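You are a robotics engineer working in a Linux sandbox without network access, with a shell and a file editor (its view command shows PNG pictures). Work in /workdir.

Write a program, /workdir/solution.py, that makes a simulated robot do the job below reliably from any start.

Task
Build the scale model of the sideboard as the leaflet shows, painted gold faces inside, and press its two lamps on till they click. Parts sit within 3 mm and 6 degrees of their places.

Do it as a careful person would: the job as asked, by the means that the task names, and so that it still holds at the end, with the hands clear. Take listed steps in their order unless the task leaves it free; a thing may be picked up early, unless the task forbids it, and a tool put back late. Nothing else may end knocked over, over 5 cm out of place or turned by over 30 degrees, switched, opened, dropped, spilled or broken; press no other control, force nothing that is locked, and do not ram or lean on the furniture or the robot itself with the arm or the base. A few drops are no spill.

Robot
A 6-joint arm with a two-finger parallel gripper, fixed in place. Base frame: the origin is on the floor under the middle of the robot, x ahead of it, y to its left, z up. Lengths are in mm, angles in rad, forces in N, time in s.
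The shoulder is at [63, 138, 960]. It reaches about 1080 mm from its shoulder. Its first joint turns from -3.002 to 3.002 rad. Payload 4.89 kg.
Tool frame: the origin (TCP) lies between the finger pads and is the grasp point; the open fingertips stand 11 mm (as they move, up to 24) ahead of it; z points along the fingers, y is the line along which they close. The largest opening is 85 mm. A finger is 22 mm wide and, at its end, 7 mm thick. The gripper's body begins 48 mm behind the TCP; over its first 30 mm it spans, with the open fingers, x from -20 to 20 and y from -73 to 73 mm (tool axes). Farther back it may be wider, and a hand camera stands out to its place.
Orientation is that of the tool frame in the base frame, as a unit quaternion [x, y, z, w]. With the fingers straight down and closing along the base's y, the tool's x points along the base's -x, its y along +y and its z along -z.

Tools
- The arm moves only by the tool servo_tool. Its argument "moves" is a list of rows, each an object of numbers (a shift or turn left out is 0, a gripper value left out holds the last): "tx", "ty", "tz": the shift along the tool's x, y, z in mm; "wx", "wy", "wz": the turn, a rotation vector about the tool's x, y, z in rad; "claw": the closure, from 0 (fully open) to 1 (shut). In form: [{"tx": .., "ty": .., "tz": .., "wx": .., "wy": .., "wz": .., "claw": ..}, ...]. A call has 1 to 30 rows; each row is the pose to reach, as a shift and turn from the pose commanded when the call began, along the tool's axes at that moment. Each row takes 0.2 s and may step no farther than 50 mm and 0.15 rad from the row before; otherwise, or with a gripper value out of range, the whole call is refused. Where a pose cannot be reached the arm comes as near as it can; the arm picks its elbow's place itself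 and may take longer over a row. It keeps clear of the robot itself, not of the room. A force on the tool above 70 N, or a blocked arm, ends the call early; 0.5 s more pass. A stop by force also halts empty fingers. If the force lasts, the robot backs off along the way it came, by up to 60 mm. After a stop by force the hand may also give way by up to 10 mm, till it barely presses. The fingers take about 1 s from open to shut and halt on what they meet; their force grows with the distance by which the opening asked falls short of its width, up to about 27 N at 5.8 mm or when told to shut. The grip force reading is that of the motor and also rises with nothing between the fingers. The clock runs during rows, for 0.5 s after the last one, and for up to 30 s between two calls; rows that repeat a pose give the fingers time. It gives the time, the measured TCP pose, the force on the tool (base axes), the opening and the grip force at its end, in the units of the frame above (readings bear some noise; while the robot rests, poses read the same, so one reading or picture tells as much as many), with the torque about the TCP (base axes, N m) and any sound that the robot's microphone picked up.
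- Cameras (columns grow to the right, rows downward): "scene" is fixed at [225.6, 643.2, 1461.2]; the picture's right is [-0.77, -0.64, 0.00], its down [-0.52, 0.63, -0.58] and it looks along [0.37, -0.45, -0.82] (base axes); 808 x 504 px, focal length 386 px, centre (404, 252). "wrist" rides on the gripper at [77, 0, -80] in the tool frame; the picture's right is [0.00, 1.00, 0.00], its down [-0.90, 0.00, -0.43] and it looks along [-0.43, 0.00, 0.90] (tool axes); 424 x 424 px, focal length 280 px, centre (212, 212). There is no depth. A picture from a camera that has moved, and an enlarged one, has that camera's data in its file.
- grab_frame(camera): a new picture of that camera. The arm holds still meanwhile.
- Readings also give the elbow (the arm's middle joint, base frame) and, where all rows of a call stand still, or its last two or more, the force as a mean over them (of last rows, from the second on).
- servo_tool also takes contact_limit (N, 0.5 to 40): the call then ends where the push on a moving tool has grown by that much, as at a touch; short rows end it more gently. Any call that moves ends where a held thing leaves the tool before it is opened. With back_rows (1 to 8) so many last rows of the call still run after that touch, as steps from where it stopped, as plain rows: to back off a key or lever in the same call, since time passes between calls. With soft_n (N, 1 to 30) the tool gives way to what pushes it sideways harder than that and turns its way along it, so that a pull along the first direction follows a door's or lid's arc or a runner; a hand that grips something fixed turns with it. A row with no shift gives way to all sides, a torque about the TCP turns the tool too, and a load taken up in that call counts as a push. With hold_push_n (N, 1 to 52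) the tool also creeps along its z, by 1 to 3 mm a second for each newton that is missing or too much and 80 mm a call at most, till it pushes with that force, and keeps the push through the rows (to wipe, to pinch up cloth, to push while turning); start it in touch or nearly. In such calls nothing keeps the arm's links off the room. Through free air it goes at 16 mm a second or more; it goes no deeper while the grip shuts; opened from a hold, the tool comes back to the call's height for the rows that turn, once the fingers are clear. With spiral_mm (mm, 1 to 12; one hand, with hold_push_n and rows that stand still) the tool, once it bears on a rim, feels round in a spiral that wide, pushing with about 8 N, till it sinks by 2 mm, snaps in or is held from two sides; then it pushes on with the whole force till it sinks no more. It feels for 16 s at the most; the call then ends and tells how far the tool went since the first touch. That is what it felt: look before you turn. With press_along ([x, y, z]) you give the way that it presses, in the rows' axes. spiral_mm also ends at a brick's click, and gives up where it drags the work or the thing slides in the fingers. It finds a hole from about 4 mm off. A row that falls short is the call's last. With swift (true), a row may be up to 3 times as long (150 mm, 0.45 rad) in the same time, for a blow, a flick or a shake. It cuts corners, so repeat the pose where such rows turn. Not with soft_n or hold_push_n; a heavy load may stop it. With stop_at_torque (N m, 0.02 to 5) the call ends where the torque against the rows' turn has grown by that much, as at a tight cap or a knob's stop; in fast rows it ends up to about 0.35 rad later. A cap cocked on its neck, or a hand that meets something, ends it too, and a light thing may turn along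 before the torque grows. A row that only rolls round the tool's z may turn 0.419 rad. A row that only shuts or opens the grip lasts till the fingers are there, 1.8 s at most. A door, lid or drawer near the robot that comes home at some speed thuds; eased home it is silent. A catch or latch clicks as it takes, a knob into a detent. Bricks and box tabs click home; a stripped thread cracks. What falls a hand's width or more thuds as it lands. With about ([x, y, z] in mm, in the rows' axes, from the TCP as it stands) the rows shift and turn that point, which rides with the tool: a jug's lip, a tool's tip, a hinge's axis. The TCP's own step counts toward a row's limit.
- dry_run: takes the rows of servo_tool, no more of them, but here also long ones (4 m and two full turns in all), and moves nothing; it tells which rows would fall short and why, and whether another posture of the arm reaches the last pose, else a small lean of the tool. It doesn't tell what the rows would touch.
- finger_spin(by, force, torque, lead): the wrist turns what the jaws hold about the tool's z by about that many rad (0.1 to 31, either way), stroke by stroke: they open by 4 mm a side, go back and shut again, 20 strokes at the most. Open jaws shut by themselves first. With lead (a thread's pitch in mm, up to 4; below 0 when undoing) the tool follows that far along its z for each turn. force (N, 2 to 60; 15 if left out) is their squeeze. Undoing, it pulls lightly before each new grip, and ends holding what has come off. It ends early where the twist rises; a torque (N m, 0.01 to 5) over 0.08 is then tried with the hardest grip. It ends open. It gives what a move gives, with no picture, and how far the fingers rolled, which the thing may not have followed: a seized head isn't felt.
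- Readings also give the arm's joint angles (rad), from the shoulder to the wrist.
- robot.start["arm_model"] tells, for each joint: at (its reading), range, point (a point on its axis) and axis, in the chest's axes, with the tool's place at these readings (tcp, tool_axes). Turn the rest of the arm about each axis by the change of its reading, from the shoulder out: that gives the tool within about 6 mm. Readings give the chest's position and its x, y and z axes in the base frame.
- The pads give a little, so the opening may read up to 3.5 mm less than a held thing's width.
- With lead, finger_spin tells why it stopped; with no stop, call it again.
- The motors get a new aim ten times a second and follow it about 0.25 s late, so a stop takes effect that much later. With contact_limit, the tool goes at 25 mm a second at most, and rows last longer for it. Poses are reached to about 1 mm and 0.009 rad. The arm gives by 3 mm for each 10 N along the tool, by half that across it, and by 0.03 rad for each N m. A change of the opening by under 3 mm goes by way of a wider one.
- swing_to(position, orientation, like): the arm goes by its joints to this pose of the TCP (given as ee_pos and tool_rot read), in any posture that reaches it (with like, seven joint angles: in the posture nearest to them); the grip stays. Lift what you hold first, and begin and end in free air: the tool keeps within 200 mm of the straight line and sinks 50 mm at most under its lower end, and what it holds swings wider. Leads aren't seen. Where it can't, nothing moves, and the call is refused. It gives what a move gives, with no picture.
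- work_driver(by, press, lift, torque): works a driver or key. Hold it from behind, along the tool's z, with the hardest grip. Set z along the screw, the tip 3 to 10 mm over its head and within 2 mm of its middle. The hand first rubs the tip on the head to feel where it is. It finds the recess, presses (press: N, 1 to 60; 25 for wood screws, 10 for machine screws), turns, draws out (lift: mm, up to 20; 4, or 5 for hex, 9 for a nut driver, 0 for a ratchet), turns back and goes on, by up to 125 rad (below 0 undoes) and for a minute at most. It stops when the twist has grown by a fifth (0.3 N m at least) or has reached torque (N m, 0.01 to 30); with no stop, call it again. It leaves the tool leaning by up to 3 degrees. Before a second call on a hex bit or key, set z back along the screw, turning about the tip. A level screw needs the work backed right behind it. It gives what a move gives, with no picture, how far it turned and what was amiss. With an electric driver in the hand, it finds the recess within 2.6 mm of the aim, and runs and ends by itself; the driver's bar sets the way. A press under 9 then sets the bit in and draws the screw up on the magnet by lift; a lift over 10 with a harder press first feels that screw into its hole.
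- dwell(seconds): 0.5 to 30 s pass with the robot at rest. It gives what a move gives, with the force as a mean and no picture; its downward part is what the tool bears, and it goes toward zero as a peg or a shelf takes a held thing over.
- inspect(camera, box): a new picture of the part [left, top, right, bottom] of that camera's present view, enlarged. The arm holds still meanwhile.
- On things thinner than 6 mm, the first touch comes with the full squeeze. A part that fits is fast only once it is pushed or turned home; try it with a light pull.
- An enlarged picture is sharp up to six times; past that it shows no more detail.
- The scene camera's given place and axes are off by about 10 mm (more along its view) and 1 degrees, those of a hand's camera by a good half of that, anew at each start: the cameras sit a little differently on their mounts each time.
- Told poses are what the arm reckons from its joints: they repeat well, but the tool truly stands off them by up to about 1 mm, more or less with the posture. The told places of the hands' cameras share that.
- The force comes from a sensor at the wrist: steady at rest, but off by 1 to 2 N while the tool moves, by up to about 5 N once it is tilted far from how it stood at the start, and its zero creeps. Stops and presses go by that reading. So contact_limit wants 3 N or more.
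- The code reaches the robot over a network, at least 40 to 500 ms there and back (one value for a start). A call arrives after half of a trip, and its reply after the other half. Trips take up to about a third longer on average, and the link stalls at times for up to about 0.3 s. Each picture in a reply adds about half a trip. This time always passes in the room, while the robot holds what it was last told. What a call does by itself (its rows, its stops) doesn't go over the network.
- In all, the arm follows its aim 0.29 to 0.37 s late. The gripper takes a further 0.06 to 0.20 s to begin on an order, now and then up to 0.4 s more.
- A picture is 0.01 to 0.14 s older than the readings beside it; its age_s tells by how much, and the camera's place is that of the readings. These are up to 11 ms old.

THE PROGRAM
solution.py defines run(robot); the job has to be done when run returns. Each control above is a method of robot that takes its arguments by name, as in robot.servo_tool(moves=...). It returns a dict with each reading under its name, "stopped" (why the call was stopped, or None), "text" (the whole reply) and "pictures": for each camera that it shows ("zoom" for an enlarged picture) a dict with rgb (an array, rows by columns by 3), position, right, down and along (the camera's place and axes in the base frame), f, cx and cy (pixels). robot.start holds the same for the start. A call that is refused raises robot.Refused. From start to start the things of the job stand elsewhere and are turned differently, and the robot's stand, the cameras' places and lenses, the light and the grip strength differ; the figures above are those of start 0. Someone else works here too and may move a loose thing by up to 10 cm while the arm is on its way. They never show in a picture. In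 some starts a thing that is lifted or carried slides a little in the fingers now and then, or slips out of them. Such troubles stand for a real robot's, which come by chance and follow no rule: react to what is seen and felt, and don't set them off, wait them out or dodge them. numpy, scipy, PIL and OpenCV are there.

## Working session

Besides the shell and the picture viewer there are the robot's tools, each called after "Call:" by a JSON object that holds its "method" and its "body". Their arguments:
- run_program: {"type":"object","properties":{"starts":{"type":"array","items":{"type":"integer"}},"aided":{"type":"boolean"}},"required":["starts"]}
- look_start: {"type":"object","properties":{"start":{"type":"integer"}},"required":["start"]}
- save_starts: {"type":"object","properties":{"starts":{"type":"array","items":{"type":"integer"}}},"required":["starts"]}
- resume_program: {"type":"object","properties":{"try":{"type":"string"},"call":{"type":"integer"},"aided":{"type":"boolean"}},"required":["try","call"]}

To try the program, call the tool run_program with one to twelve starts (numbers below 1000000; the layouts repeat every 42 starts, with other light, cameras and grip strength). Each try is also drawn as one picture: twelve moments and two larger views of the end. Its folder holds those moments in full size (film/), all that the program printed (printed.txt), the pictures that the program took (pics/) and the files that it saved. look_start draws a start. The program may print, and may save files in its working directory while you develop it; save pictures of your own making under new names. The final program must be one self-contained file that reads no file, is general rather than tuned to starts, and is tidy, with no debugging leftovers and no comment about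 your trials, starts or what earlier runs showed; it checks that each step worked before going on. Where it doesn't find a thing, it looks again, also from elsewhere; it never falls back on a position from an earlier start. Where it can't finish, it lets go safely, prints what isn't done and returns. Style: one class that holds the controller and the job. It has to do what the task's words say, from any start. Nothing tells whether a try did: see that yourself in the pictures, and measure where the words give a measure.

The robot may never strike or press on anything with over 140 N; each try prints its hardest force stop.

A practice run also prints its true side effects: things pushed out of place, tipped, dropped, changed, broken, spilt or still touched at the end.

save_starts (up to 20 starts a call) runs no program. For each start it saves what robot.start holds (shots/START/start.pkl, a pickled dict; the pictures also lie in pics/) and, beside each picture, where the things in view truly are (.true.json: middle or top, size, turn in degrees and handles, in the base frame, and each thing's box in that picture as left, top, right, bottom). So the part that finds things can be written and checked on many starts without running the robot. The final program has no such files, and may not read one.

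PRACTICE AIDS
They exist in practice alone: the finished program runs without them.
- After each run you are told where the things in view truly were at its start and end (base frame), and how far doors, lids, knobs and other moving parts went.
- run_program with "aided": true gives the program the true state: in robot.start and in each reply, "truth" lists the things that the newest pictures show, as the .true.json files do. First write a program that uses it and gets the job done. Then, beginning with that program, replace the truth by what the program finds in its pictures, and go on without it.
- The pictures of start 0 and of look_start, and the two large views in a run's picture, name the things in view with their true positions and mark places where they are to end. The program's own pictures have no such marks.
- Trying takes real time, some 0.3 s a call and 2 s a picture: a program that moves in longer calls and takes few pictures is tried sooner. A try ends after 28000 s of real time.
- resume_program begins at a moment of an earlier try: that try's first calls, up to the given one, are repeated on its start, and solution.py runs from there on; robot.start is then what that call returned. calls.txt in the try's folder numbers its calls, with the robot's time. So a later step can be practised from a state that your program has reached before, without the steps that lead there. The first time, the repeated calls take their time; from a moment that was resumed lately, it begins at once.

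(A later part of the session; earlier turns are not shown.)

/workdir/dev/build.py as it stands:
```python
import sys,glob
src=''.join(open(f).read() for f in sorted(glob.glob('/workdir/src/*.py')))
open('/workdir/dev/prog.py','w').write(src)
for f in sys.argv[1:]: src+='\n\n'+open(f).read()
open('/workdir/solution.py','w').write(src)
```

```bash
cd /workdir; cat src/c_eyes.py src/d_fit.py
```

```text
    # ------------------------------------------------------------------ pictures

    def make_view(self, picture, camera):
        told = frame(picture["position"], np.array(picture["right"]), np.array(picture["along"]))
        return SimpleNamespace(rgb=picture["rgb"].astype(np.float32), told=told, camera=camera, width=self.width,
                               f=picture["f"], centre=np.array([picture["cx"], picture["cy"]]) - 0.5, novelty=1.0)

    def eye(self, view):
        """The camera's true pose for a view."""
        return view.told @ self.mount_error if view.camera == "wrist" else view.told

    @staticmethod
    def project(view, eye, points):
        local = (points - eye[:3, 3]) @ eye[:3, :3]
        return view.centre + view.f * local[..., :2] / np.maximum(local[..., 2:], 1.0)

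    def around(self, thing, border):
        """The corners of a thing's boxes, grown by a border."""
        return np.concatenate([corners_of(pose, half + border) for pose, half in self.boxes_of([thing])])

    def shoot(self, points=None):
        """A picture of the hand camera; enlarged round these points, if any are given."""
        size = len(self.whole_view.rgb)
        half = size / 2
        if points is not None:
            pixels = np.clip(self.project(self.whole_view, self.tool @ CAMERA_MOUNT @ self.mount_error, points), 0, size)
            half = np.clip(np.ptp(pixels, axis=0).max() / 2, size / 10, size / 2)
        if half > 0.45 * size:
            picture = self.robot.grab_frame(camera="wrist")["pictures"]["wrist"]
        else:
            middle = np.clip((pixels.min(0) + pixels.max(0)) / 2, half, size - half)
            area = [int(edge) for edge in np.r_[middle - half, middle + half]]
            picture = self.robot.inspect(camera="wrist", box=area)["pictures"]["zoom"]
        view = self.make_view(picture, "wrist")
        self.set_tool(view.told @ inv(CAMERA_MOUNT))
        self.reading_bias = self.tool[:3, 3] - np.array(self.reading["ee_pos"])
        self.measured = self.tool
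        return view

    @staticmethod
    def free_way(origin, points, boxes, slack):
        """The share of the way from the origin to each point that runs clear of the boxes, shrunk by the slack."""
        share = np.ones(len(points))
        for pose, half in boxes:
            start = (origin - pose[:3, 3]) @ pose[:3, :3]
            way = (points - origin) @ pose[:3, :3]
            way[np.abs(way) < 1e-9] = 1e-9
            a, b = (slack - half - start) / way, (half - slack - start) / way
            enter, leave = np.minimum(a, b).max(1), np.maximum(a, b).min(1)
            share = np.where((enter < leave) & (leave > 0), np.minimum(share, enter), share)
        return share

    def hidden(self, origin, points, boxes, slack):
        """Which points lie in or behind a box, seen from the origin."""
        return self.free_way(origin, points, boxes, slack) < 1

    def range_map(self, view, boxes):
        """For each pixel, how far it is from the camera to the nearest box."""
        eye, size = self.eye(view), len(view.rgb)
        pixels = spots(np.arange(0.5, size, 2), np.arange(0.5, size, 2), 0)[:, 1::-1]
        rays = unit(np.column_stack([pixels - view.centre, np.full(len(pixels), view.f)]))
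        ranges = 2000 * self.free_way(eye[:3, 3], apply(eye, 2000 * rays), boxes, 1.0)
        return cv2.resize(ranges.reshape(int(np.sqrt(len(ranges))), -1), (size, size), interpolation=cv2.INTER_NEAREST)

    def hand_in_view(self, view):
        """The boxes of the hand that may cover a part of the picture."""
        if view.camera != "wrist":
            return []
        tool = view.told @ inv(CAMERA_MOUNT)
        return [(tool @ pose, half) for pose, half in hand_boxes(view.width)[:11]]

    def cover(self, view, boxes):
        """The mask of the pixels that these boxes cover."""
        mask = np.zeros(view.rgb.shape[:2], np.uint8)
        for pose, half in boxes:
            corners = np.clip(self.project(view, self.eye(view), corners_of(pose, half + 2)), -9000, 9000)
            cv2.fillConvexPoly(mask, cv2.convexHull(corners.astype(np.int32)), 1)
        return mask

    def viewpoint(self, target, distance, heading, tilt, rise=8):
        """The tool pose whose camera sees the target from this heading and tilt (degrees off upright).

        The target then lies `rise` degrees above the picture's middle, clear of the fingers.
        """
        along = np.sin(np.radians(tilt)) * heading - np.cos(np.radians(tilt)) * Z
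        camera = frame(target - distance * along, np.cross(heading, -Z), along) @ turn(X, -rise)
        return camera @ inv(CAMERA_MOUNT @ self.mount_error)

    def exposure(self, part, eye):
        """How well a part's faces show from a point, from 0 to 1."""
        points = apply(part.pose, np.concatenate([marks for _, _, marks in PAINTS[part.kind]]))
        normals = np.concatenate([[part.pose[:3, :3] @ normal] * len(marks) for _, normal, marks in PAINTS[part.kind]])
        facing = np.clip(2 * (unit(eye - points) * normals).sum(1), 0, 1)
        return min(1.0, 3.7 * np.mean(facing * ~self.hidden(eye, points, self.boxes_of(self.others(part)), 2)))

    def go_to_see(self, target, distance, heading=None, tilt=22, part=None, floor=0):
        """Goes to the free viewpoint nearest to the one asked for that shows a part well, if one is given.

        The hand stays at least `floor` over the bench.
        """
        heading = self.outward(target) if heading is None else heading
        boxes = self.boxes_of(self.others(self.held))
        cloud = self.loaded_cloud(self.width if self.held else OPEN)
        choices = [(abs(swing) / 2 + abs(lean) + 50 * scale, swing, tilt + lean, distance * scale)
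                   for swing in (0, 20, -20, 45, -45, 75, -75, 110, -110, 180)
                   for lean in (0, 10, -10, -20, 20, 30, 40, 55) for scale in (1, 1.2, 1.5, 1.9) if tilt + lean < 70]
        best, least = None, np.inf
        for cost, swing, slant, way in sorted(choices, key=lambda choice: choice[0]):
            if cost >= least:
                break
            tool = self.viewpoint(target, way, apply(turn(Z, swing), heading), slant)
            if tool[2, 3] > BENCH_HEIGHT + floor and self.reach_margin(tool) > 0.05:
                cost += 150 * (1 - self.exposure(part, (tool @ CAMERA_MOUNT)[:3, 3])) if part else 0
                if cost < least and self.clearance(tool, cloud, boxes) > 25:
                    best, least = tool, cost
        if best is None:
            raise Trouble("no place to look from")
        self.travel(best, None if self.held else OPEN)

    # ------------------------------------------------------------------ finding things by colour

    def colours(self, view):
        """Maps of redness, yellowness and brightness against the bench's grey."""
        if not hasattr(view, "colours"):
            level = np.log(cv2.GaussianBlur(view.rgb, (0, 0), 0.7) + 8)
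            maps = np.dstack([level[..., 0] - level[..., 1], level[..., 1] - level[..., 2], level[..., 1]])
            lit = maps[maps[..., 2] > np.percentile(maps[..., 2], 40)]
            dull = lit[lit[:, 1] < np.percentile(lit[:, 1], 60)]
            grey = np.median(dull, axis=0)
            grey[:2] = self.white.get(view.camera, grey[:2])
            view.grey, view.colours = grey, (maps - grey).astype(np.float32)
        return view.colours

    def paint_map(self, view, paint):
        """How much each pixel looks like a paint, from 0 to 1."""
        def ramp(values, none, full):
            return np.clip((values - none) / (full - none), 0, 1)

        red, yellow, light = cv2.split(self.colours(view))
        warm = ramp(yellow + red, 0.12, 0.26) * ramp(red, 0.0, 0.07)
        gold = warm * ramp(yellow - 2 * red, -0.02, 0.06)
        green = ramp(red, 0.03, -0.04) * ramp(yellow - 2 * red, 0.03, 0.12)
        maps = {"warm": warm, "gold": gold, "wood": warm - gold, "green": green, "warm on green": warm - green,
                "coloured": np.maximum(warm, green), "sheen": np.maximum(green, ramp(red, -0.01, -0.035)),
                "cream": ramp(light, 0.05, 0.2) * ramp(yellow, 0.0, 0.035) * ramp(yellow, 0.18, 0.12),
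                "linen": ramp(yellow, 0.015, 0.045) * ramp(yellow, 0.28, 0.22) * ramp(np.abs(red - 0.065), 0.08, 0.05),
                "bare": ramp(np.abs(light), 0.35, 0.25) * ramp(np.hypot(red, yellow), 0.04, 0.025),
                "paper": ramp(light, 0.02, 0.14) * ramp(np.abs(yellow), 0.06, 0.03)}
        return maps[paint] * view.novelty

    def likeness(self, thing, views):
        """How well the paints that the views show on a thing agree with its kind, from 0 to 1."""
        shares = []
        for paint, normal, points in PAINTS.get(thing.kind, []):
            values = []
            for view in views:
                squarely = unit(apply(inv(thing.pose), self.eye(view)[:3, 3]) - points) @ normal > 0.35
                shown = apply(thing.pose, points[self.in_sight(view, thing, points) & squarely])
                columns, rows = np.round(self.project(view, self.eye(view), shown)).astype(int).T
                values.extend(self.paint_map(view, paint)[rows, columns] if len(shown) else [])
            if len(values) > 2:
                shares.append(np.mean(values))
        return float(np.mean(shares)) if shares else float(thing.kind not in PAINTS)

    def plan_view(self, views, paint, grid, height, without=()):
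        """A paint's map of the level plane at this height over the bench, as the views agree on it."""
        points = np.dstack([grid[0], grid[1], np.full(grid[0].shape, self.bench.pose[2, 3] + height)])
        layers = []
        for view in views:
            eye = self.eye(view)
            picture = self.paint_map(view, paint).copy()
            picture[self.cover(view, self.hand_in_view(view) + self.boxes_of(without)) > 0] = np.nan
            pixels = self.project(view, eye, points).astype(np.float32)
            layers.append(cv2.remap(picture, pixels[..., 0], pixels[..., 1], cv2.INTER_LINEAR, borderValue=np.nan))
        layers = np.sort(layers, axis=0)
        seen = np.isfinite(layers).sum(0)
        return np.take_along_axis(layers, (np.maximum(seen - 1, 0) // 2)[None], 0)[0]

    @staticmethod
    def match_patch(plan, grid, length, breadth, count):
        """The poses of the best patches of this size in a plan view that have less paint all round them."""
        cell, ring = grid[0][0, 1] - grid[0][0, 0], max(10, breadth / 8)
        seen = np.isfinite(plan).astype(np.float32)
        plan = np.nan_to_num(plan).astype(np.float32)
        reach = int(np.hypot(length / 2 + ring, breadth / 2 + ring) / cell) + 1
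        dx, dy = np.meshgrid(*[np.arange(-reach, reach + 1) * cell] * 2)
        yaws, scores = np.arange(0, 180, 4 if length > 150 else 9), []
        for c, s in zip(np.cos(np.radians(yaws)), np.sin(np.radians(yaws))):
            x, y = np.abs(c * dx + s * dy) - length / 2, np.abs(c * dy - s * dx) - breadth / 2
            zones = [(x < 0) & (y < 0), (x > 0) & (x < ring) & (y < 0), (y > 0) & (y < ring) & (x < 0)]
            kernels = [(zone / zone.sum()).astype(np.float32) for zone in zones]
            inside, ends, sides = (cv2.filter2D(plan, -1, k, borderType=cv2.BORDER_CONSTANT)
                                   / np.maximum(cv2.filter2D(seen, -1, k, borderType=cv2.BORDER_CONSTANT), 0.7)
                                   for k in kernels)
            scores.append(inside - (ends + sides) / 2)
        scores, found = np.array(scores), []
        while len(found) < count and scores.max() > 0.2:
            layer, row, column = np.unravel_index(np.argmax(scores), scores.shape)
            found.append(shift(grid[0][row, column], grid[1][row, column]) @ turn(Z, yaws[layer]))
            near = np.hypot(grid[0] - grid[0][row, column], grid[1] - grid[1][row, column]) < 0.6 * breadth
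            alike = np.abs((yaws - yaws[layer] + 90) % 180 - 90) < (50 if length != breadth else 180)
            scores[alike[:, None, None] & near] = 0
        return found

    @staticmethod
    def grid_round(middle, half, cell):
        steps = np.arange(-half, half + cell / 2, cell)
        return np.meshgrid(middle[0] + steps, middle[1] + steps)

    # ------------------------------------------------------------------ fitting things to their edges

    @staticmethod
    def edge_maps(view, blur):
        """For twelve directions, how surely (0 to 255) an edge runs through each pixel, smeared by `blur` pixels."""
        if not hasattr(view, "edges"):
            smooth = cv2.GaussianBlur(view.rgb, (0, 0), 0.9)
            light = smooth.mean(2, keepdims=True) + 50
            gx, gy = (cv2.Sobel(smooth, -1, i, 1 - i) / (8 * light) for i in (1, 0))
            xx, xy, yy = (gx * gx).sum(2), (gx * gy).sum(2), (gy * gy).sum(2)
            ceiling = cv2.dilate(xx + yy, np.ones((3, 3))) + 4 * np.median(xx + yy) + 0.018 ** 2
            angles = np.radians(np.arange(12, dtype=np.float32) * 15)
            across = [xx * np.cos(a) ** 2 + xy * np.sin(2 * a) + yy * np.sin(a) ** 2 for a in angles]
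            maps = np.dstack([np.maximum(6 * power - 5 * (xx + yy), 0) / ceiling for power in across])
            view.edges = {0: np.round(255 * np.minimum(maps, 1)).astype(np.uint8)}
        if blur not in view.edges:
            view.edges[blur] = cv2.GaussianBlur(view.edges[0], (0, 0), blur)
        return view.edges[blur]

    def in_sight(self, view, thing, points):
        """Which of these points of a thing a view shows."""
        eye, world = self.eye(view), apply(thing.pose, points)
        pixels = self.project(view, eye, world)
        shown = ((pixels > 3) & (pixels < np.array(view.rgb.shape[1::-1]) - 4)).all(1)
        shown &= (world - eye[:3, 3]) @ eye[:3, 2] > 20
        for boxes, slack in ((self.boxes_of([thing]), 0.3), (self.boxes_of(self.others(thing)), 1.0),
                             (self.hand_in_view(view), -0.3)):
            shown[shown] = ~self.hidden(eye[:3, 3], world[shown], boxes, slack)
        return shown

    def seen_edges(self, view, thing):
        """The thing's edge points that a view shows, their pixels and the edges' normals there."""
        points, directions = outline(thing.kind)
        if thing.kind == "lamp":
            facing = frame(np.zeros(3), apply(inv(thing.pose), self.eye(view)[:3, 3]), Z)
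            points, directions = apply(facing, points), apply(facing, directions)
        shown = self.in_sight(view, thing, points)
        points, directions = points[shown], directions[shown]
        here, there = (self.project(view, self.eye(view), apply(thing.pose, p)) for p in (points, points + directions))
        return points, here, unit(there - here + 1e-9)[:, ::-1] * [-1, 1]

    def edge_offsets(self, view, pixels, normals, reach):
        """How far along its normal the nearest clear edge is from each pixel; NaN where there is none."""
        steps = np.arange(-reach - 1.5, reach + 1.6, 0.25)
        line = pixels[:, None] + steps[:, None] * normals[:, None]
        sideways = (normals[:, ::-1] * [-1, 1])[:, None]
        profile = np.mean([cv2.remap(view.rgb, (line + aside * sideways).astype(np.float32), None, cv2.INTER_LINEAR,
                                     borderMode=cv2.BORDER_REPLICATE) for aside in (-2, -1, 0, 1, 2)], axis=0)
        slope = 4 * np.linalg.norm(gaussian_filter1d(profile, 2.5, axis=1, order=1, mode="nearest"), axis=2)
        before, middle, after = slope[:, 5:-7], slope[:, 6:-6], slope[:, 7:-5]
        steps = steps[6:-6]
        clear = (middle >= before) & (middle > after) & (middle > 0.016 * (profile.mean((1, 2))[:, None] + 50))
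        best = np.argmax(clear * np.sqrt(middle) * np.exp(-(steps / reach) ** 2), axis=1)
        before, middle, after, clear = (a[np.arange(len(best)), best] for a in (before, middle, after, clear))
        nudge = 0.125 * (before - after) / np.minimum(before - 2 * middle + after, -1e-6)
        return np.where(clear, steps[best] + nudge, np.nan)

    def agreement(self, things, views):
        """The share of these things' edges in sight that the pictures bear out."""
        scores = [np.zeros(12)]
        for view, thing in itertools.product(views, things):
            _, pixels, normals = self.seen_edges(view, thing)
            columns, rows = np.round(pixels).astype(int).T
            scores.append(np.minimum(self.edge_maps(view, 0)[rows, columns, self.direction_bin(normals)] / 128, 1))
        return float(np.concatenate(scores).mean())

    @staticmethod
    def direction_bin(normals):
        return np.round(np.degrees(np.arctan2(normals[..., 1], normals[..., 0])) / 15).astype(int) % 12

    @staticmethod
    def rarity(normals):
        """Weights that let a few edge points count against many that all run another way."""
        alike = (np.abs(normals @ normals.T) > 0.9).mean(1)
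        return np.minimum(0.5 / alike, 4) ** 0.75

    def scan(self, things, views, spread, about, tries):
        """The twist, in units of the spread, at which the things' edges lie best on those in the pictures."""
        sights = []
        for view, thing in itertools.product(views, things):
            points, _, normals = self.seen_edges(view, thing)
            if len(points):
                weights = np.cumsum(self.rarity(normals))
                some = np.searchsorted(weights, np.linspace(0, weights[-1], min(len(points), 40 + 120 // len(views))))
                sights.append((view, apply(inv(about) @ thing.pose, points[some]), self.direction_bin(normals[some])))
        guesses = self.random.uniform(-1, 1, (tries, 6))
        guesses[0] = 0
        for scatter in (0.15, 0.09, 0.05, 0.03, 0.02):
            twists = guesses * spread
            turns = Rotation.from_rotvec(twists[:, 3:]).as_matrix().transpose(0, 2, 1)
            scores = np.zeros(len(guesses))
            for view, points, bins in sights:
                eye = inv(about) @ self.eye(view)
                pixels = self.project(view, eye, points @ turns + twists[:, None, :3])
                smear = scatter * spread[:3].max() * view.f / np.linalg.norm(eye[:3, 3])
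                maps = self.edge_maps(view, 0.7 * 2 ** int(np.clip(np.log2(smear + 1e-9), 0, 3)))
                pixels = np.clip(np.round(pixels), 0, np.array(maps.shape[1::-1]) - 1).astype(int)
                scores += maps[pixels[..., 1], pixels[..., 0], bins].sum(1)
            elite = guesses[np.argsort(-scores * (1 - 0.02 * (guesses ** 2).sum(1)))[:tries // 40]]
            brood = np.repeat(elite, 14, axis=0)
            guesses = np.vstack([elite, np.clip(brood + self.random.normal(0, scatter, brood.shape), -1, 1)])
        return guesses[0]

    def fit(self, things, views, spread, about=None, tries=1600, mount_spread=None):
        """Moves things as one onto their edges in the pictures and returns how well they then agree.

        The spread tells how far off they may be: three shifts (mm) and three turns (degrees) in the
        frame `about`. With a mount_spread, the hand camera's error is fitted along with them.
        """
        if about is None:
            about = frame(self.middle(things[0]), things[0].pose[:3, 0] + 1e-6 * Y, Z)
        spread = np.r_[spread, [] if mount_spread is None else mount_spread]
        spread = spread * np.resize(np.repeat([1, np.pi / 180], 3), len(spread))
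        starts, mount = [inv(about) @ thing.pose for thing in things], self.mount_error
        guess = np.zeros(len(spread))

        def move(scaled):
            twists = scaled * spread
            moved = about @ from_twist(twists[:6])
            for thing, start in zip(things, starts):
                thing.pose = moved @ start
            if mount_spread is not None:
                self.mount_error = mount @ from_twist(twists[6:])

        def misses(scaled, sights):
            move(scaled)
            return np.concatenate([((self.project(view, self.eye(view), apply(thing.pose, points)) - found)
                                    * normals).sum(1) for view, thing, points, found, normals in sights])

        if tries:
            guess[:6] = self.scan(things, views, spread[:6], about, tries)
        for reach in (3, 2.5, 2, 1.5, 1.5):
            move(guess)
            sights = []
            for view, thing in itertools.product(views, things):
                points, pixels, normals = self.seen_edges(view, thing)
                if len(points):
                    offsets = self.edge_offsets(view, pixels, normals, reach)
                    ok = np.isfinite(offsets)
                    sights.append((view, thing, points[ok], (pixels + offsets[:, None] * normals)[ok], normals[ok]))
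            if not sights:
                break
            miss = misses(guess, sights)
            slopes = np.column_stack([(misses(guess + step, sights) - miss) / 0.01 for step in 0.01 * np.eye(len(guess))])
            step = np.zeros(len(guess))
            for _ in range(4):
                weighted = slopes.T / (1 + ((miss + slopes @ step) / (reach / 3)) ** 2)
                step = -np.linalg.solve(weighted @ slopes + 6 * np.eye(len(guess)), weighted @ miss + 6 * guess)
            guess += step
        move(guess)
        return self.agreement(things, views)

    def track(self, things, view, near, far, about=None, tries=3200):
        """Fits things close to where they are thought to be, and farther off only if that is clearly better."""
        starts, results = [thing.pose for thing in things], []
        for spread, count, bonus in ((near, 0, 0.06), (far, tries, 0)):
            for thing, pose in zip(things, starts):
                thing.pose = pose
            score = self.fit(things, [view], spread, about, count)
            results.append((score + bonus, score, [thing.pose for thing in things]))
        _, score, poses = max(results, key=lambda result: result[0])
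        for thing, pose in zip(things, poses):
            thing.pose = pose
        return score
```

```bash
cd /workdir; cat dev/h_drop.py; cat dev/mkres.py | head -60; python3 dev/mkres.py 032_start52 42; python3 dev/build.py dev/h_res.py dev/h_dbg.py; grep -n "v4[0-5]" runs/032_start52/detail.txt | cut -c1-200
```

```text
# dev only: lets parts fall on purpose, to exercise the recovery
DROP_P={}
_rng=[None]; _due=[None]; _done=set()
_take=B.take
def take(b,part,hold):
    if _rng[0] is None: _rng[0]=np.random.default_rng(int(abs(b.mount_error[0,3])*1e6)+SEED)
    _due[0]=None
    _take(b,part,hold)
    if id(part) not in _done and _rng[0].random()<DROP_P.get(part.kind,0):
        _done.add(id(part)); _due[0]=int(_rng[0].integers(1,22))
B.take=take
_ph=B.push_home
def push_home(b,*a): _due[0]=None; return _ph(b,*a)
B.push_home=push_home
_ga=Rob.__getattr__
_bb=[None]
def ga(s,n):
    g=_ga(s,n)
    if n!='servo_tool': return g
    def h(moves,**k):
        if _due[0] is not None:
            if _due[0]<len(moves):
                i=_due[0]; _due[0]=None; w=s.last_w
                moves=[dict(m) for m in moves[:i+3]]
                for m in moves[i:]: m['claw']=max(0.0,1-(w+9)/85.3)
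                g(moves=moves,**k); det('  (injected)')
                r=g(moves=[dict(claw=1.0)]); r['stopped']='the held thing left the tool'; return r
            _due[0]-=len(moves)
        r=g(moves=moves,**k); s.last_w=r['width']; return r
    return h
Rob.__getattr__=ga
SEED=0

_adv=B.advance
def advance(b,step):
    if step.kind==globals().get('STOP_AT'): step.tries=99; raise Trouble('test over')
    return _adv(b,step)
B.advance=advance
# usage: mkres.py rundir viewnumber  -> dev/h_res.py (restores the builder's state at that picture)
import sys,pickle,base64,zlib
d=pickle.load(open(f'/workdir/runs/{sys.argv[1]}/log.pkl','rb'))
st=[l for l in d['log'] if l['n']==int(sys.argv[2])][0]['state']
p=d['start']['pictures']['wrist'] if 'wrist' in d['start']['pictures'] else d['wrist0']
import numpy as np
def plain(o):
    if isinstance(o,np.ndarray): return ('nd',o.tolist())
    if isinstance(o,np.generic): return o.item()
    if isinstance(o,dict): return {k:plain(v) for k,v in o.items()}
    if isinstance(o,list): return [plain(v) for v in o]
    if isinstance(o,tuple): return tuple(plain(v) for v in o)
    if type(o).__name__=='SimpleNamespace': return ('ns',plain(vars(o)))
    return o
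st['wrist']={k:(v if k!='rgb' else v.shape) for k,v in p.items()}; st['n']=int(sys.argv[2])
open('/workdir/dev/h_res.py','w').write('import base64,zlib,pickle\nRES=pickle.loads(zlib.decompress(base64.b64decode(%r)))\n'%base64.b64encode(zlib.compress(pickle.dumps(plain(st)))))
print('call',st['call'],'held',st['held'],'built',st['built'])
call 114 held [] built [1, 19]
71: base v40 True 0.54 [-0. -0. 0.]
72: base v41 True 0.54 [-0. -0. 0.]
75: study v41 end panel True 0.78 [169. 86.3 8.5 117.4 81.3] true-est [-0.8 -1.6 0.3] tilt 82/81
86: base v42 True 0.31 [-0. -0. 0.]
87: base v43 True 0.31 [-0. -0. 0.]
90: study v43 end panel True 0.78 [169.6 86.1 8.4 116.8 81.3] true-est [-0.7 -1.6 0.7] tilt 81/81
98: base v44 True 0.33 [-0. -0. 0.]
99: base v45 True 0.33 [-0. -0. 0.]
102: study v45 end panel True 0.78 [170.3 85.1 7.5 115.5 79.3] true-est [-1.2 -1.5 0.7] tilt 79/79
```

Call:
{"method": "resume_program", "body": {"try": "032_start52", "call": 114, "aided": true}}

```text
start 52: the program ran to its end; ended at 1363 s after 457 calls; force stops 0; side effects: none; picture: runs/033_start52/film.png
truly, at the start (base frame, mm): model end panel middle [790.0, 384.0, 782.0], turned 45.0 degrees; model end panel middle [879.0, 295.0, 782.0], turned -135.0 degrees; model divider middle [872.0, 409.0, 747.0], turned 124.0 degrees; model shelf middle [714.0, 283.0, 757.0], turned 45.0 degrees; model shelf middle [777.0, 225.0, 757.0], turned 50.0 degrees; long model panel middle [661.0, 576.0, 782.0], turned -45.0 degrees; left-hand model door middle [399.0, 696.0, 782.0], turned -45.0 degrees; left-hand model door middle [409.0, 798.0, 782.0], turned -45.0 degrees; right-hand model door middle [328.0, 767.0, 782.0], turned -45.0 degrees; right-hand model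 door middle [477.0, 731.0, 782.0], turned -45.0 degrees; model top middle [493.0, 357.0, 751.0], turned 145.0 degrees; model lamp middle [233.0, 593.0, 784.0], turned -108.0 degrees; model lamp middle [375.0, 501.0, 784.0], turned -42.0 degrees
truly, at the end (base frame, mm): left-hand model door middle [481.0, 532.0, 818.0], turned -45.0 degrees; left-hand model door middle [572.0, 442.0, 818.0], turned -45.0 degrees; right-hand model door middle [617.0, 396.0, 818.0], turned -45.0 degrees; right-hand model door middle [527.0, 487.0, 818.0], turned -46.0 degrees; model top middle [570.0, 485.0, 856.0], turned 135.0 degrees; model lamp middle [505.0, 550.0, 904.0], turned -82.0 degrees; model lamp middle [635.0, 420.0, 904.0], turned -42.0 degrees; model base middle [569.0, 484.0, 766.0], turned -45.0 degrees
 LOST #274 left door w5 at [-97. -77. 110.]
 study v96 left door True 0.73 [-233.9 -37.2 2.7 0.5 88.5] true-est [-0.1 1.4 0.9] tilt 88/89
 review #417
The sideboard is built.
JUDGE 0.0 0.1 0.1 0.7 0.7 0.9 0.2 0.9 0.9 0.2 1.5 1.4 1.4
t 1362.8 cpu 132 calls 571 pics 183
```

```bash
cd /workdir; grep -v "^ base\|^ grasp\|^ pre" runs/033_start52/detail.txt | cut -c1-170 | head -90
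```

```text
 id end panel [0.73, 0.73, 0.73, 0.73]
 id end panel [0.74, 0.74, 0.73, 0.73]
 study v44 end panel True 0.74 [169.5 85.9 8.6 116.9 81.2] true-est [-0.5 -1.4 0.5] tilt 81/81
end panel #119 (72.0, ([ 0. , -14.2, 26.]), (-0.96), 7.4, 'bench')
 home end panel #132 True [0.7 -0.3 -0.7 -0. -0.2 -0.]
 id end panel [0.79, 0.79, 0.79, 0.79]
 id end panel [0.79, 0.79, 0.79, 0.79]
 study v51 end panel True 0.79 [-218.7 -81.1 10.6 75.3 97.9] true-est [-0.7 -1.2 -0.] tilt 98/98
end panel #139 ((49.0), ([ 0. , -20.1, 41.3]), (-0.67), 5.4, 'base')
 home end panel #154 True [0.5 -0.5 -0.5 -0.4 -0. 0.1]
 seated end panel v58 True [0.71, 0.72] [0.3 -0.3 0.6] true-est [0.6 -0. 1.1] tilt 0/0 t 450.9
end panel #159 (5, ([0. , 0. , 64.4]), (-1.0), 0.0, 'base')
 home end panel #177 True [0.2 -0.4 -0.4 -0.2 -0.2 -0.1]
 seated end panel v65 True [0.74, 0.79] [0.3 -0.4 0.4] true-est [-0.6 -0. 1.2] tilt 0/0 t 497.5
shelf #181 (45, ([0. , 0. , 15.5]), (-1.0), -9.8, 'base')
 home shelf #201 True [0.3 0.1 -0.8 -0. 0. -0.2]
 touch #209 -0.0 [1.2, -0.6, 0.9]
 touch #212 0.1 [1.4, 0.2, 0.6]
 felt shelf True
 seated shelf v72 True [0.83, 0.86] [0. -0. 0.] true-est [0.6 -0.8 0.3] tilt 0/0 t 569.5
shelf #213 (45, ([0. , 0. , 15.5]), (-1.0), -9.8, 'base')
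 home shelf #231 True [-0.5 -0.3 -0.3 0. 0.2 0.1]
 touch #239 0.3 [0.6, 0.2, 0.5]
 touch #242 0.1 [0.7, -0.2, 0.3]
 felt shelf True
 seated shelf v79 True [0.88, 0.9] [0. 0. 0.] true-est [-0.2 -0.8 0.3] tilt 0/0 t 633.4
back panel #243 (5, ([25.4, 0. , 63.6]), (-0.94), 2.5, 'base')
 home back panel #259 True [-0.2 -1. -0.5 0. -0. 0.1]
 seated back panel v87 True [0.7, 0.69] [0.1 0. 0.7] true-est [-0.1 0.1 0.7] tilt 0/1 t 670.3
left door #264 (5, ([0. , 0. , 64.4]), (-1.0), 0.0, 'base')
 #274 : the held thing left the tool; the commanded pose is now the measured one w=0.0 thud
 LOST #274 left door w5 at [-97. -77. 110.]
the left door slipped out of the fingers; trying again
 id left door [0.64, 0.64, 0.64, 0.62]
 id left door [0.64, 0.64, 0.64, 0.64]
 rummage v94 left door True 0.64 [-234.3 -36.8 1.8 0.4 88.4] true-est [0.3 2.1 1.3] tilt 88/88
 id left door [0.73, 0.73, 0.73, 0.73]
 id left door [0.73, 0.73, 0.73, 0.73]
 study v96 left door True 0.73 [-233.9 -37.2 2.7 0.5 88.5] true-est [-0.1 1.4 0.9] tilt 88/89
left door #288 ((63.0), ([0. , 18.9, 41.9]), (-0.96), 6.6, 'bench')
 home left door #302 True [-0.6 -0.3 0.2 0.1 0.3 0.1]
 id left door [0.76, 0.76, 0.75, 0.75]
 id left door [0.76, 0.76, 0.76, 0.76]
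 study v103 left door True 0.76 [-268.9 -95.9 1.6 135.9 87.9] true-est [-0.7 2.2 -0.6] tilt 88/88
left door #311 ((63.0), ([0. , 19.7, 36.8]), (-0.86), 6.6, 'base')
 #330 it sank and bears again, or is held from two sides; the commanded pose is now the w=62.9 
 home left door #330 True [-0.5 2.1 -0.1 -2.2 0.4 0.1]
 id left door [0.76, 0.76, 0.76, 0.76]
 id left door [0.76, 0.76, 0.76, 0.76]
 study v112 left door True 0.76 [-96.2 -27.8 51.6 -179.8 0.9] true-est [-0.2 0.5 1.2] tilt 1/1
left door #337 (5, ([0. , 0. , 64.4]), (-1.0), 0.0, 'base')
 home left door #359 True [0.4 0.2 -0.5 0.1 -0.1 0.1]
 seated left door v122 True [0.82, 0.79] [0.2 -0.2 0.6] true-est [0.2 -0.6 1.] tilt 0/1 t 929.1
 touch #367 0.0 [0.4, 0.0, 0.3]
 touch #370 -0.1 [0.5, 0.2, 0.2]
 felt divider True
 touch #373 0.0 [0.7, 0.1, 0.4]
 touch #376 0.1 [0.5, 0.5, 0.6]
 felt end panel True
 touch #379 -0.1 [1.0, 0.1, 0.7]
 touch #384 -0.1 [0.6, -0.3, 0.0]
 felt end panel True
 touch #389 -0.1 [0.4, 0.1, 0.2]
 touch #392 -0.1 [0.8, -0.3, 0.2]
 felt shelf True
 touch #395 0.1 [0.9, 0.5, 0.1]
 touch #398 -0.1 [0.3, 0.3, 0.2]
 felt shelf True
 touch #401 0.0 [0.4, -0.5, 0.8]
 touch #404 -0.1 [0.4, 0.0, 0.2]
 felt back panel True
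 touch #410 0.1 [0.3, -0.2, 0.4]
 touch #416 0.1 [0.3, -0.4, 0.5]
 felt left door True
 review #417
left door #417 (5, ([0. , 0. , 64.4]), (-1.0), 0.0, 'base')
 home left door #437 True [-0.2 0.1 -0.7 0. 0.2 -0.]
 seated left door v132 True [0.81, 0.81] [0.4 0. 0.6] true-est [-0.2 -0.5 0.8] tilt 0/1 t 1121.6
right door #442 (5, ([0. , 0. , 64.4]), (-1.0), 0.0, 'base')
 home right door #461 True [0.1 -0.7 -0.3 -0.1 0. -0.1]
 seated right door v141 True [0.82, 0.81] [0.2 -0. 0.6] true-est [-0.2 -0.7 0.8] tilt 0/1 t 1162.5
right door #466 (5, ([0. , 0. , 64.4]), (-1.0), 0.0, 'base')
 home right door #487 True [0.3 -0.7 -0.6 0.1 -0. 0.1]
 seated right door v151 True [0.79, 0.8] [0.2 -0.3 0.5] true-est [0.4 -0.6 1.1] tilt 0/0 t 1207.1
 id top [0.67, 0.67, 0.67, 0.67]
 id top [0.68, 0.68, 0.68, 0.68]
 study v153 top True 0.68 [ 36.9 -144.4 8.8 10.2 0.3] true-est [-0.4 -0.2 1.5] tilt 0/0
top #497 (60, ([-32. , 0. , 14.1]), (-1.0), -7.5, 'base')
 home top #516 True [-0.5 0.3 2.6 -0. 0.1 -0.2]
 seated top v162 True [0.62, 0.6] [0.4 0.4 0.2] true-est [-0.2 -0.8 0.9] tilt 0/0 t 1264.5
```

```bash
cd /workdir; grep -n "injected\|LOST\|study\|rummage" runs/032_start50/detail.txt | cut -c1-170 | head -12; echo; grep -n "injected\|LOST\|study\|rummage" runs/032_start51/detail.txt | cut -c1-170 | head -12
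```

```text
38: study v18 divider True 0.75 [431.4 63.9 10.6 -49.8 97.9] true-est [-0.7 0.4 0.6] tilt 98/98
47: study v20 divider True 0.70 [452.5 23.1 10.6 -52.3 97.6] true-est [-0.4 0.4 0.9] tilt 98/98
112: (injected)
113: LOST #195 back panel w5 at [-1. 36. 68.]
117: rummage v65 back panel True 0.29 [-12. 179.4 2.9 -3.6 39.2] true-est [ 17.4 -137.4 -76.9] tilt 20/39
122: study v67 back panel False 0.22 [-10.7 177.6 10.6 -3.9 34.7] true-est [ 17.6 -135. -71.6] tilt 20/35
125: rummage v71 back panel True 0.41 [-36.3 48.2 25.8 179.4 19.5] true-est [-33.1 -0.6 -0.3] tilt 20/20
130: study v73 back panel False 0.19 [-20.2 53.4 27.6 0.1 25.2] true-est [16.1 -2.6 0.9] tilt 20/25
133: rummage v77 back panel True 0.23 [-18.7 -29.3 74.3 -180. 85.6] true-est [-15.4 -28.9 40.9] tilt 20/86

38: study v18 divider True 0.74 [279.7 -128.7 10.1 -55.2 97.2] true-est [-0.8 0.7 0.] tilt 98/97
104: (injected)
105: LOST #190 back panel w5 at [-0. 35. 69.]
109: rummage v65 back panel True 0.47 [-12.5 42.8 25.4 180. 14.6] true-est [-8.4 -1. 0.7] tilt 15/15
114: study v67 back panel False 0.17 [-1.3 45. 16.9 179.4 12.9] true-est [1.9 0.1 9.6] tilt 15/13
117: rummage v71 back panel True 0.47 [-20.9 43.2 25. 179.9 14.2] true-est [-16.7 -0.5 1.3] tilt 15/14
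122: study v73 back panel False 0.17 [-22.2 44.5 34.1 -179.8 19.] true-est [-18. 1.4 -6.9] tilt 15/19
125: rummage v77 back panel True 0.34 [25.1 44.4 18.1 180. 15.5] true-est [29.5 -1.7 7.9] tilt 15/15
130: study v79 back panel False 0.18 [ 40.1 51.9 17.4 -179.4 19.5] true-est [45.3 2.5 9.7] tilt 15/20
133: rummage v83 back panel True 0.25 [ 9.3 31.6 83.6 0.1 103.6] true-est [-13.3 -32.5 -24.] tilt 15/104
```

```bash
cd /workdir; python3 dev/mkres.py 032_start50 62; cat > dev/h_cfg.py <<'E'
DROP_P={}
STOP_AT='left door'
E
python3 dev/build.py dev/h_res.py dev/h_dbg.py dev/h_drop.py dev/h_cfg.py; sed -n 108,118p runs/032_start50/detail.txt | cut -c1-150; cat dev/h_dbg.py | wc
```

```text
call 198 held [] built [1, 19, 11, 12, 14, 15]
 pre v58 0.77 [ 0.5 130.5 15.5 -179.9 0.2]
 grasp v59 #189 0.62 [-0.6 0.4 0.2] true-est [1. -0.4 0.9] tilt 0/0
 grasp v60 #192 0.71 [-0.7 0.6 0.2] true-est [0.7 -0.8 1.3] tilt 0/0
 base v61 True 0.76 [0. 0.1 0.]
 (injected)
 LOST #195 back panel w5 at [-1. 36. 68.]
the back panel slipped out of the fingers; trying again
 id back panel [0.26, 0.23, 0.2, 0.2]
 id back panel [0.29, 0.25, 0.24, 0.24]
 rummage v65 back panel True 0.29 [-12. 179.4 2.9 -3.6 39.2] true-est [ 17.4 -137.4 -76.9] tilt 20/39
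 base v66 True 0.33 [-0. 0. 0.]
    121     617    8510
```

Call:
{"method": "resume_program", "body": {"try": "032_start50", "call": 198, "aided": true}}

```text
start 50: the program ran to its end; ended at 1984 s after 498 calls; force stops 0; side effects: none; picture: runs/034_start50/film.png
truly, at the start (base frame, mm): model end panel middle [719.0, 384.0, 782.0], turned 45.0 degrees; model end panel middle [808.0, 295.0, 782.0], turned -135.0 degrees; model divider middle [823.0, 227.0, 747.0], turned -95.0 degrees; model shelf middle [643.0, 283.0, 757.0], turned 45.0 degrees; model shelf middle [707.0, 219.0, 757.0], turned 45.0 degrees; long model panel middle [590.0, 576.0, 782.0], turned -45.0 degrees; left-hand model door middle [328.0, 696.0, 782.0], turned -45.0 degrees; left-hand model door middle [339.0, 798.0, 782.0], turned -45.0 degrees; right-hand model door middle [257.0, 767.0, 782.0], turned -45.0 degrees; right-hand model door middle [406.0, 731.0, 782.0], turned -45.0 degrees; model top middle [360.0, 436.0, 751.0], turned -56.0 degrees; model lamp middle [515.0, 868.0, 784.0], turned -11.0 degrees; model lamp middle [159.0, 643.0, 784.0], turned 18.0 degrees; model base middle [499.0, 484.0, 766.0], turned -45.0 degrees; leaflet middle [742.0, 620.0, 873.0], turned -49.0 degrees
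truly, at the end (base frame, mm): model end panel middle [411.0, 571.0, 818.0], turned -135.0 degrees; model end panel middle [586.0, 397.0, 818.0], turned 45.0 degrees; model divider middle [499.0, 484.0, 818.0], turned -135.0 degrees; model shelf middle [453.0, 528.0, 820.0], turned 135.0 degrees; model shelf middle [542.0, 440.0, 820.0], turned 134.0 degrees; long model panel middle [491.0, 477.0, 856.0], turned 135.0 degrees; left-hand model door middle [328.0, 696.0, 782.0], turned -45.0 degrees; left-hand model door middle [339.0, 798.0, 782.0], turned -45.0 degrees; right-hand model door middle [257.0, 767.0, 782.0], turned -45.0 degrees; right-hand model door middle [406.0, 731.0, 782.0], turned -45.0 degrees; model top middle [360.0, 436.0, 751.0], turned -56.0 degrees; model lamp middle [515.0, 868.0, 784.0], turned -11.0 degrees; model lamp middle [159.0, 643.0, 784.0], turned 18.0 degrees; model base middle [499.0, 484.0, 766.0], turned -45.0 degrees
 study v68 back panel False 0.19 [ 3.5 178.2 -0.7 -3.6 55.6] true-est [ 1.6 -120.4 -111.4] tilt 20/56
the back panel does not lie as it seemed to
 nudge #245
 study v78 back panel False 0.25 [45.2 72.2 22.2 172. 11.2] true-est [50.7 -12.8 -29.6] tilt 74/11
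 nudge #269
 nudge #280
 nudge #291
 nudge #302
 nudge #314
 nudge #325
 nudge #337
 nudge #349
 nudge #360
 nudge #372
 nudge #384
 nudge #396
 nudge #406
 nudge #419
 nudge #430
 nudge #442
the back panel does not lie as it seemed to
 nudge #473
 nudge #486
the fingers missed the back panel
Stopped: the back panel could not be put in its place. Not done: back panel, left door, left door, right door, right door, top, lamp, lamp
JUDGE 0.0 1.1 0.1 1.8 1.5 53.7 187.2 310.4 252.1 365.4 180.4 467.4 314.4
t 1983.4 cpu 629 calls 696 pics 200
```

```bash
cd /workdir; grep -v "^ base\|^ grasp\|^ pre\|^ id" runs/034_start50/detail.txt | cut -c1-170 | head -70; ls runs/034_start50/ | head -20; ls runs/034_start50/film
```

```text
 rummage v66 back panel True 0.31 [-5.4 178.8 1.6 -3.6 58.1] true-est [ 10.7 -114.6 -117.9] tilt 20/58
 study v68 back panel False 0.19 [ 3.5 178.2 -0.7 -3.6 55.6] true-est [ 1.6 -120.4 -111.4] tilt 20/56
 rummage v72 back panel True 0.43 [-26.5 48.2 25.8 179.4 19.5] true-est [-23.2 -0.6 -0.2] tilt 20/19
 study v74 back panel True 0.61 [-3. 47.8 26. 179.3 19.5] true-est [0.6 -0.5 -0.3] tilt 20/20
back panel #227 None
back panel #227 (5, ([0. , 0. , 64.4]), (-0.94), 12, 'back rack')
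back panel #227 (5, ([0. , 0. , 64.4]), (-0.94), 12, 'back rack')
back panel #227 (5, ([0. , 0. , 64.4]), (-0.94), 12, 'back rack')
back panel #227 None
back panel #227 (5, ([0. , 0. , 64.4]), (-0.94), 12, 'back rack')
back panel #227 (5, ([0. , 0. , 64.4]), (-0.94), 12, 'back rack')
back panel #227 (5, ([25.4, 0. , 63.6]), (-0.89), 2.5, 'base')
back panel #227 (5, ([25.4, 0. , 63.6]), (-0.89), 2.5, 'base')
back panel #227 (5, ([25.4, 0. , 63.6]), (-0.89), 2.5, 'base')
back panel #227 (5, ([0. , 0. , 64.4]), (-0.94), 12, 'back rack')
back panel #227 (5, ([25.4, 0. , 63.6]), (-0.89), 2.5, 'base')
back panel #227 None
back panel #227 (5, ([-25.4, 0. , 63.6]), (-0.89), 2.5, 'base')
back panel #227 (5, ([0. , 0. , 64.4]), (-0.94), 12, 'back rack')
back panel #227 (5, ([25.4, 0. , 63.6]), (-0.89), 2.5, 'base')
back panel #227 (5, ([25.4, 0. , 63.6]), (-0.89), 2.5, 'base')
back panel #227 None
back panel #227 (5, ([0. , 0. , 64.4]), (-0.94), 12, 'back rack')
back panel #227 (5, ([-25.4, 0. , 63.6]), (-0.89), 2.5, 'base')
back panel #227 (5, ([25.4, 0. , 63.6]), (-0.89), 2.5, 'base')
back panel #227 None
back panel #227 None
back panel #227 (5, ([25.4, 0. , 63.6]), (-0.89), 2.5, 'base')
back panel #227 None
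 touch #231 -5.5 [-0.3, 1.8, 0.7]
the back panel does not lie as it seemed to; trying again
 study v76 back panel True 0.58 [-14.2 47.1 25.3 179.9 19.1] true-est [-11.8 -1. -0.4] tilt 19/19
back panel #238 None
back panel #238 (5, ([0. , 0. , 64.4]), (-0.94), 12, 'back rack')
back panel #238 (5, ([0. , 0. , 64.4]), (-0.94), 12, 'back rack')
back panel #238 None
back panel #238 None
back panel #238 (5, ([0. , 0. , 64.4]), (-0.94), 12, 'back rack')
back panel #238 (5, ([0. , 0. , 64.4]), (-0.94), 12, 'back rack')
back panel #238 (5, ([0. , 0. , 64.4]), (-0.94), 12, 'back rack')
back panel #238 (5, ([25.4, 0. , 63.6]), (-0.91), 2.5, 'base')
back panel #238 (5, ([-25.4, 0. , 63.6]), (-0.87), 2.5, 'base')
back panel #238 (5, ([0. , 0. , 64.4]), (-0.94), 12, 'back rack')
back panel #238 None
back panel #238 None
back panel #238 (5, ([25.4, 0. , 63.6]), (-0.91), 2.5, 'base')
back panel #238 (5, ([25.4, 0. , 63.6]), (-0.91), 2.5, 'base')
back panel #238 (5, ([25.4, 0. , 63.6]), (-0.91), 2.5, 'base')
back panel #238 (5, ([25.4, 0. , 63.6]), (-0.91), 2.5, 'base')
back panel #238 (5, ([25.4, 0. , 63.6]), (-0.91), 2.5, 'base')
back panel #238 None
back panel #238 (5, ([25.4, 0. , 63.6]), (-0.91), 2.5, 'base')
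back panel #238 (5, ([0. , 0. , 64.4]), (-0.94), 12, 'back rack')
back panel #238 (5, ([25.4, 0. , 63.6]), (-0.91), 2.5, 'base')
back panel #238 None
back panel #238 None
back panel #238 None
 touch #242 -1.1 [-2.1, 0.1, 0.4]
 drag [-22.5 39. 0.] tool z -0.97
 nudge #245
 study v78 back panel False 0.25 [45.2 72.2 22.2 172. 11.2] true-est [50.7 -12.8 -29.6] tilt 74/11
 rummage v82 back panel True 0.43 [-1.5 125.3 22.6 0.5 107.] true-est [-1. -0.1 8.7] tilt 74/107
 study v84 back panel True 0.57 [ -1.1 65.4 5. -179.5 73.] true-est [0.8 -0.7 1.6] tilt 74/73
back panel #264 None
back panel #264 None
back panel #264 None
back panel #264 None
back panel #264 None
back panel #264 None
back panel #264 None
calls.txt
detail.txt
film
film.png
log.pkl
pics
printed.txt
solution.py
v066_rumbackpanel.jpg
v068_studybackpanel.jpg
v072_rumbackpanel.jpg
v074_studybackpanel.jpg
v076_studybackpanel.jpg
v078_studybackpanel.jpg
v082_rumbackpanel.jpg
v084_studybackpanel.jpg
v086_studybackpanel.jpg
v088_studybackpanel.jpg
v090_studybackpanel.jpg
v092_studybackpanel.jpg
00_0s.png
01_39s.png
02_119s.png
03_193s.png
04_276s.png
05_387s.png
06_660s.png
07_930s.png
08_1158s.png
09_1363s.png
10_1713s.png
11_1984s.png
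```

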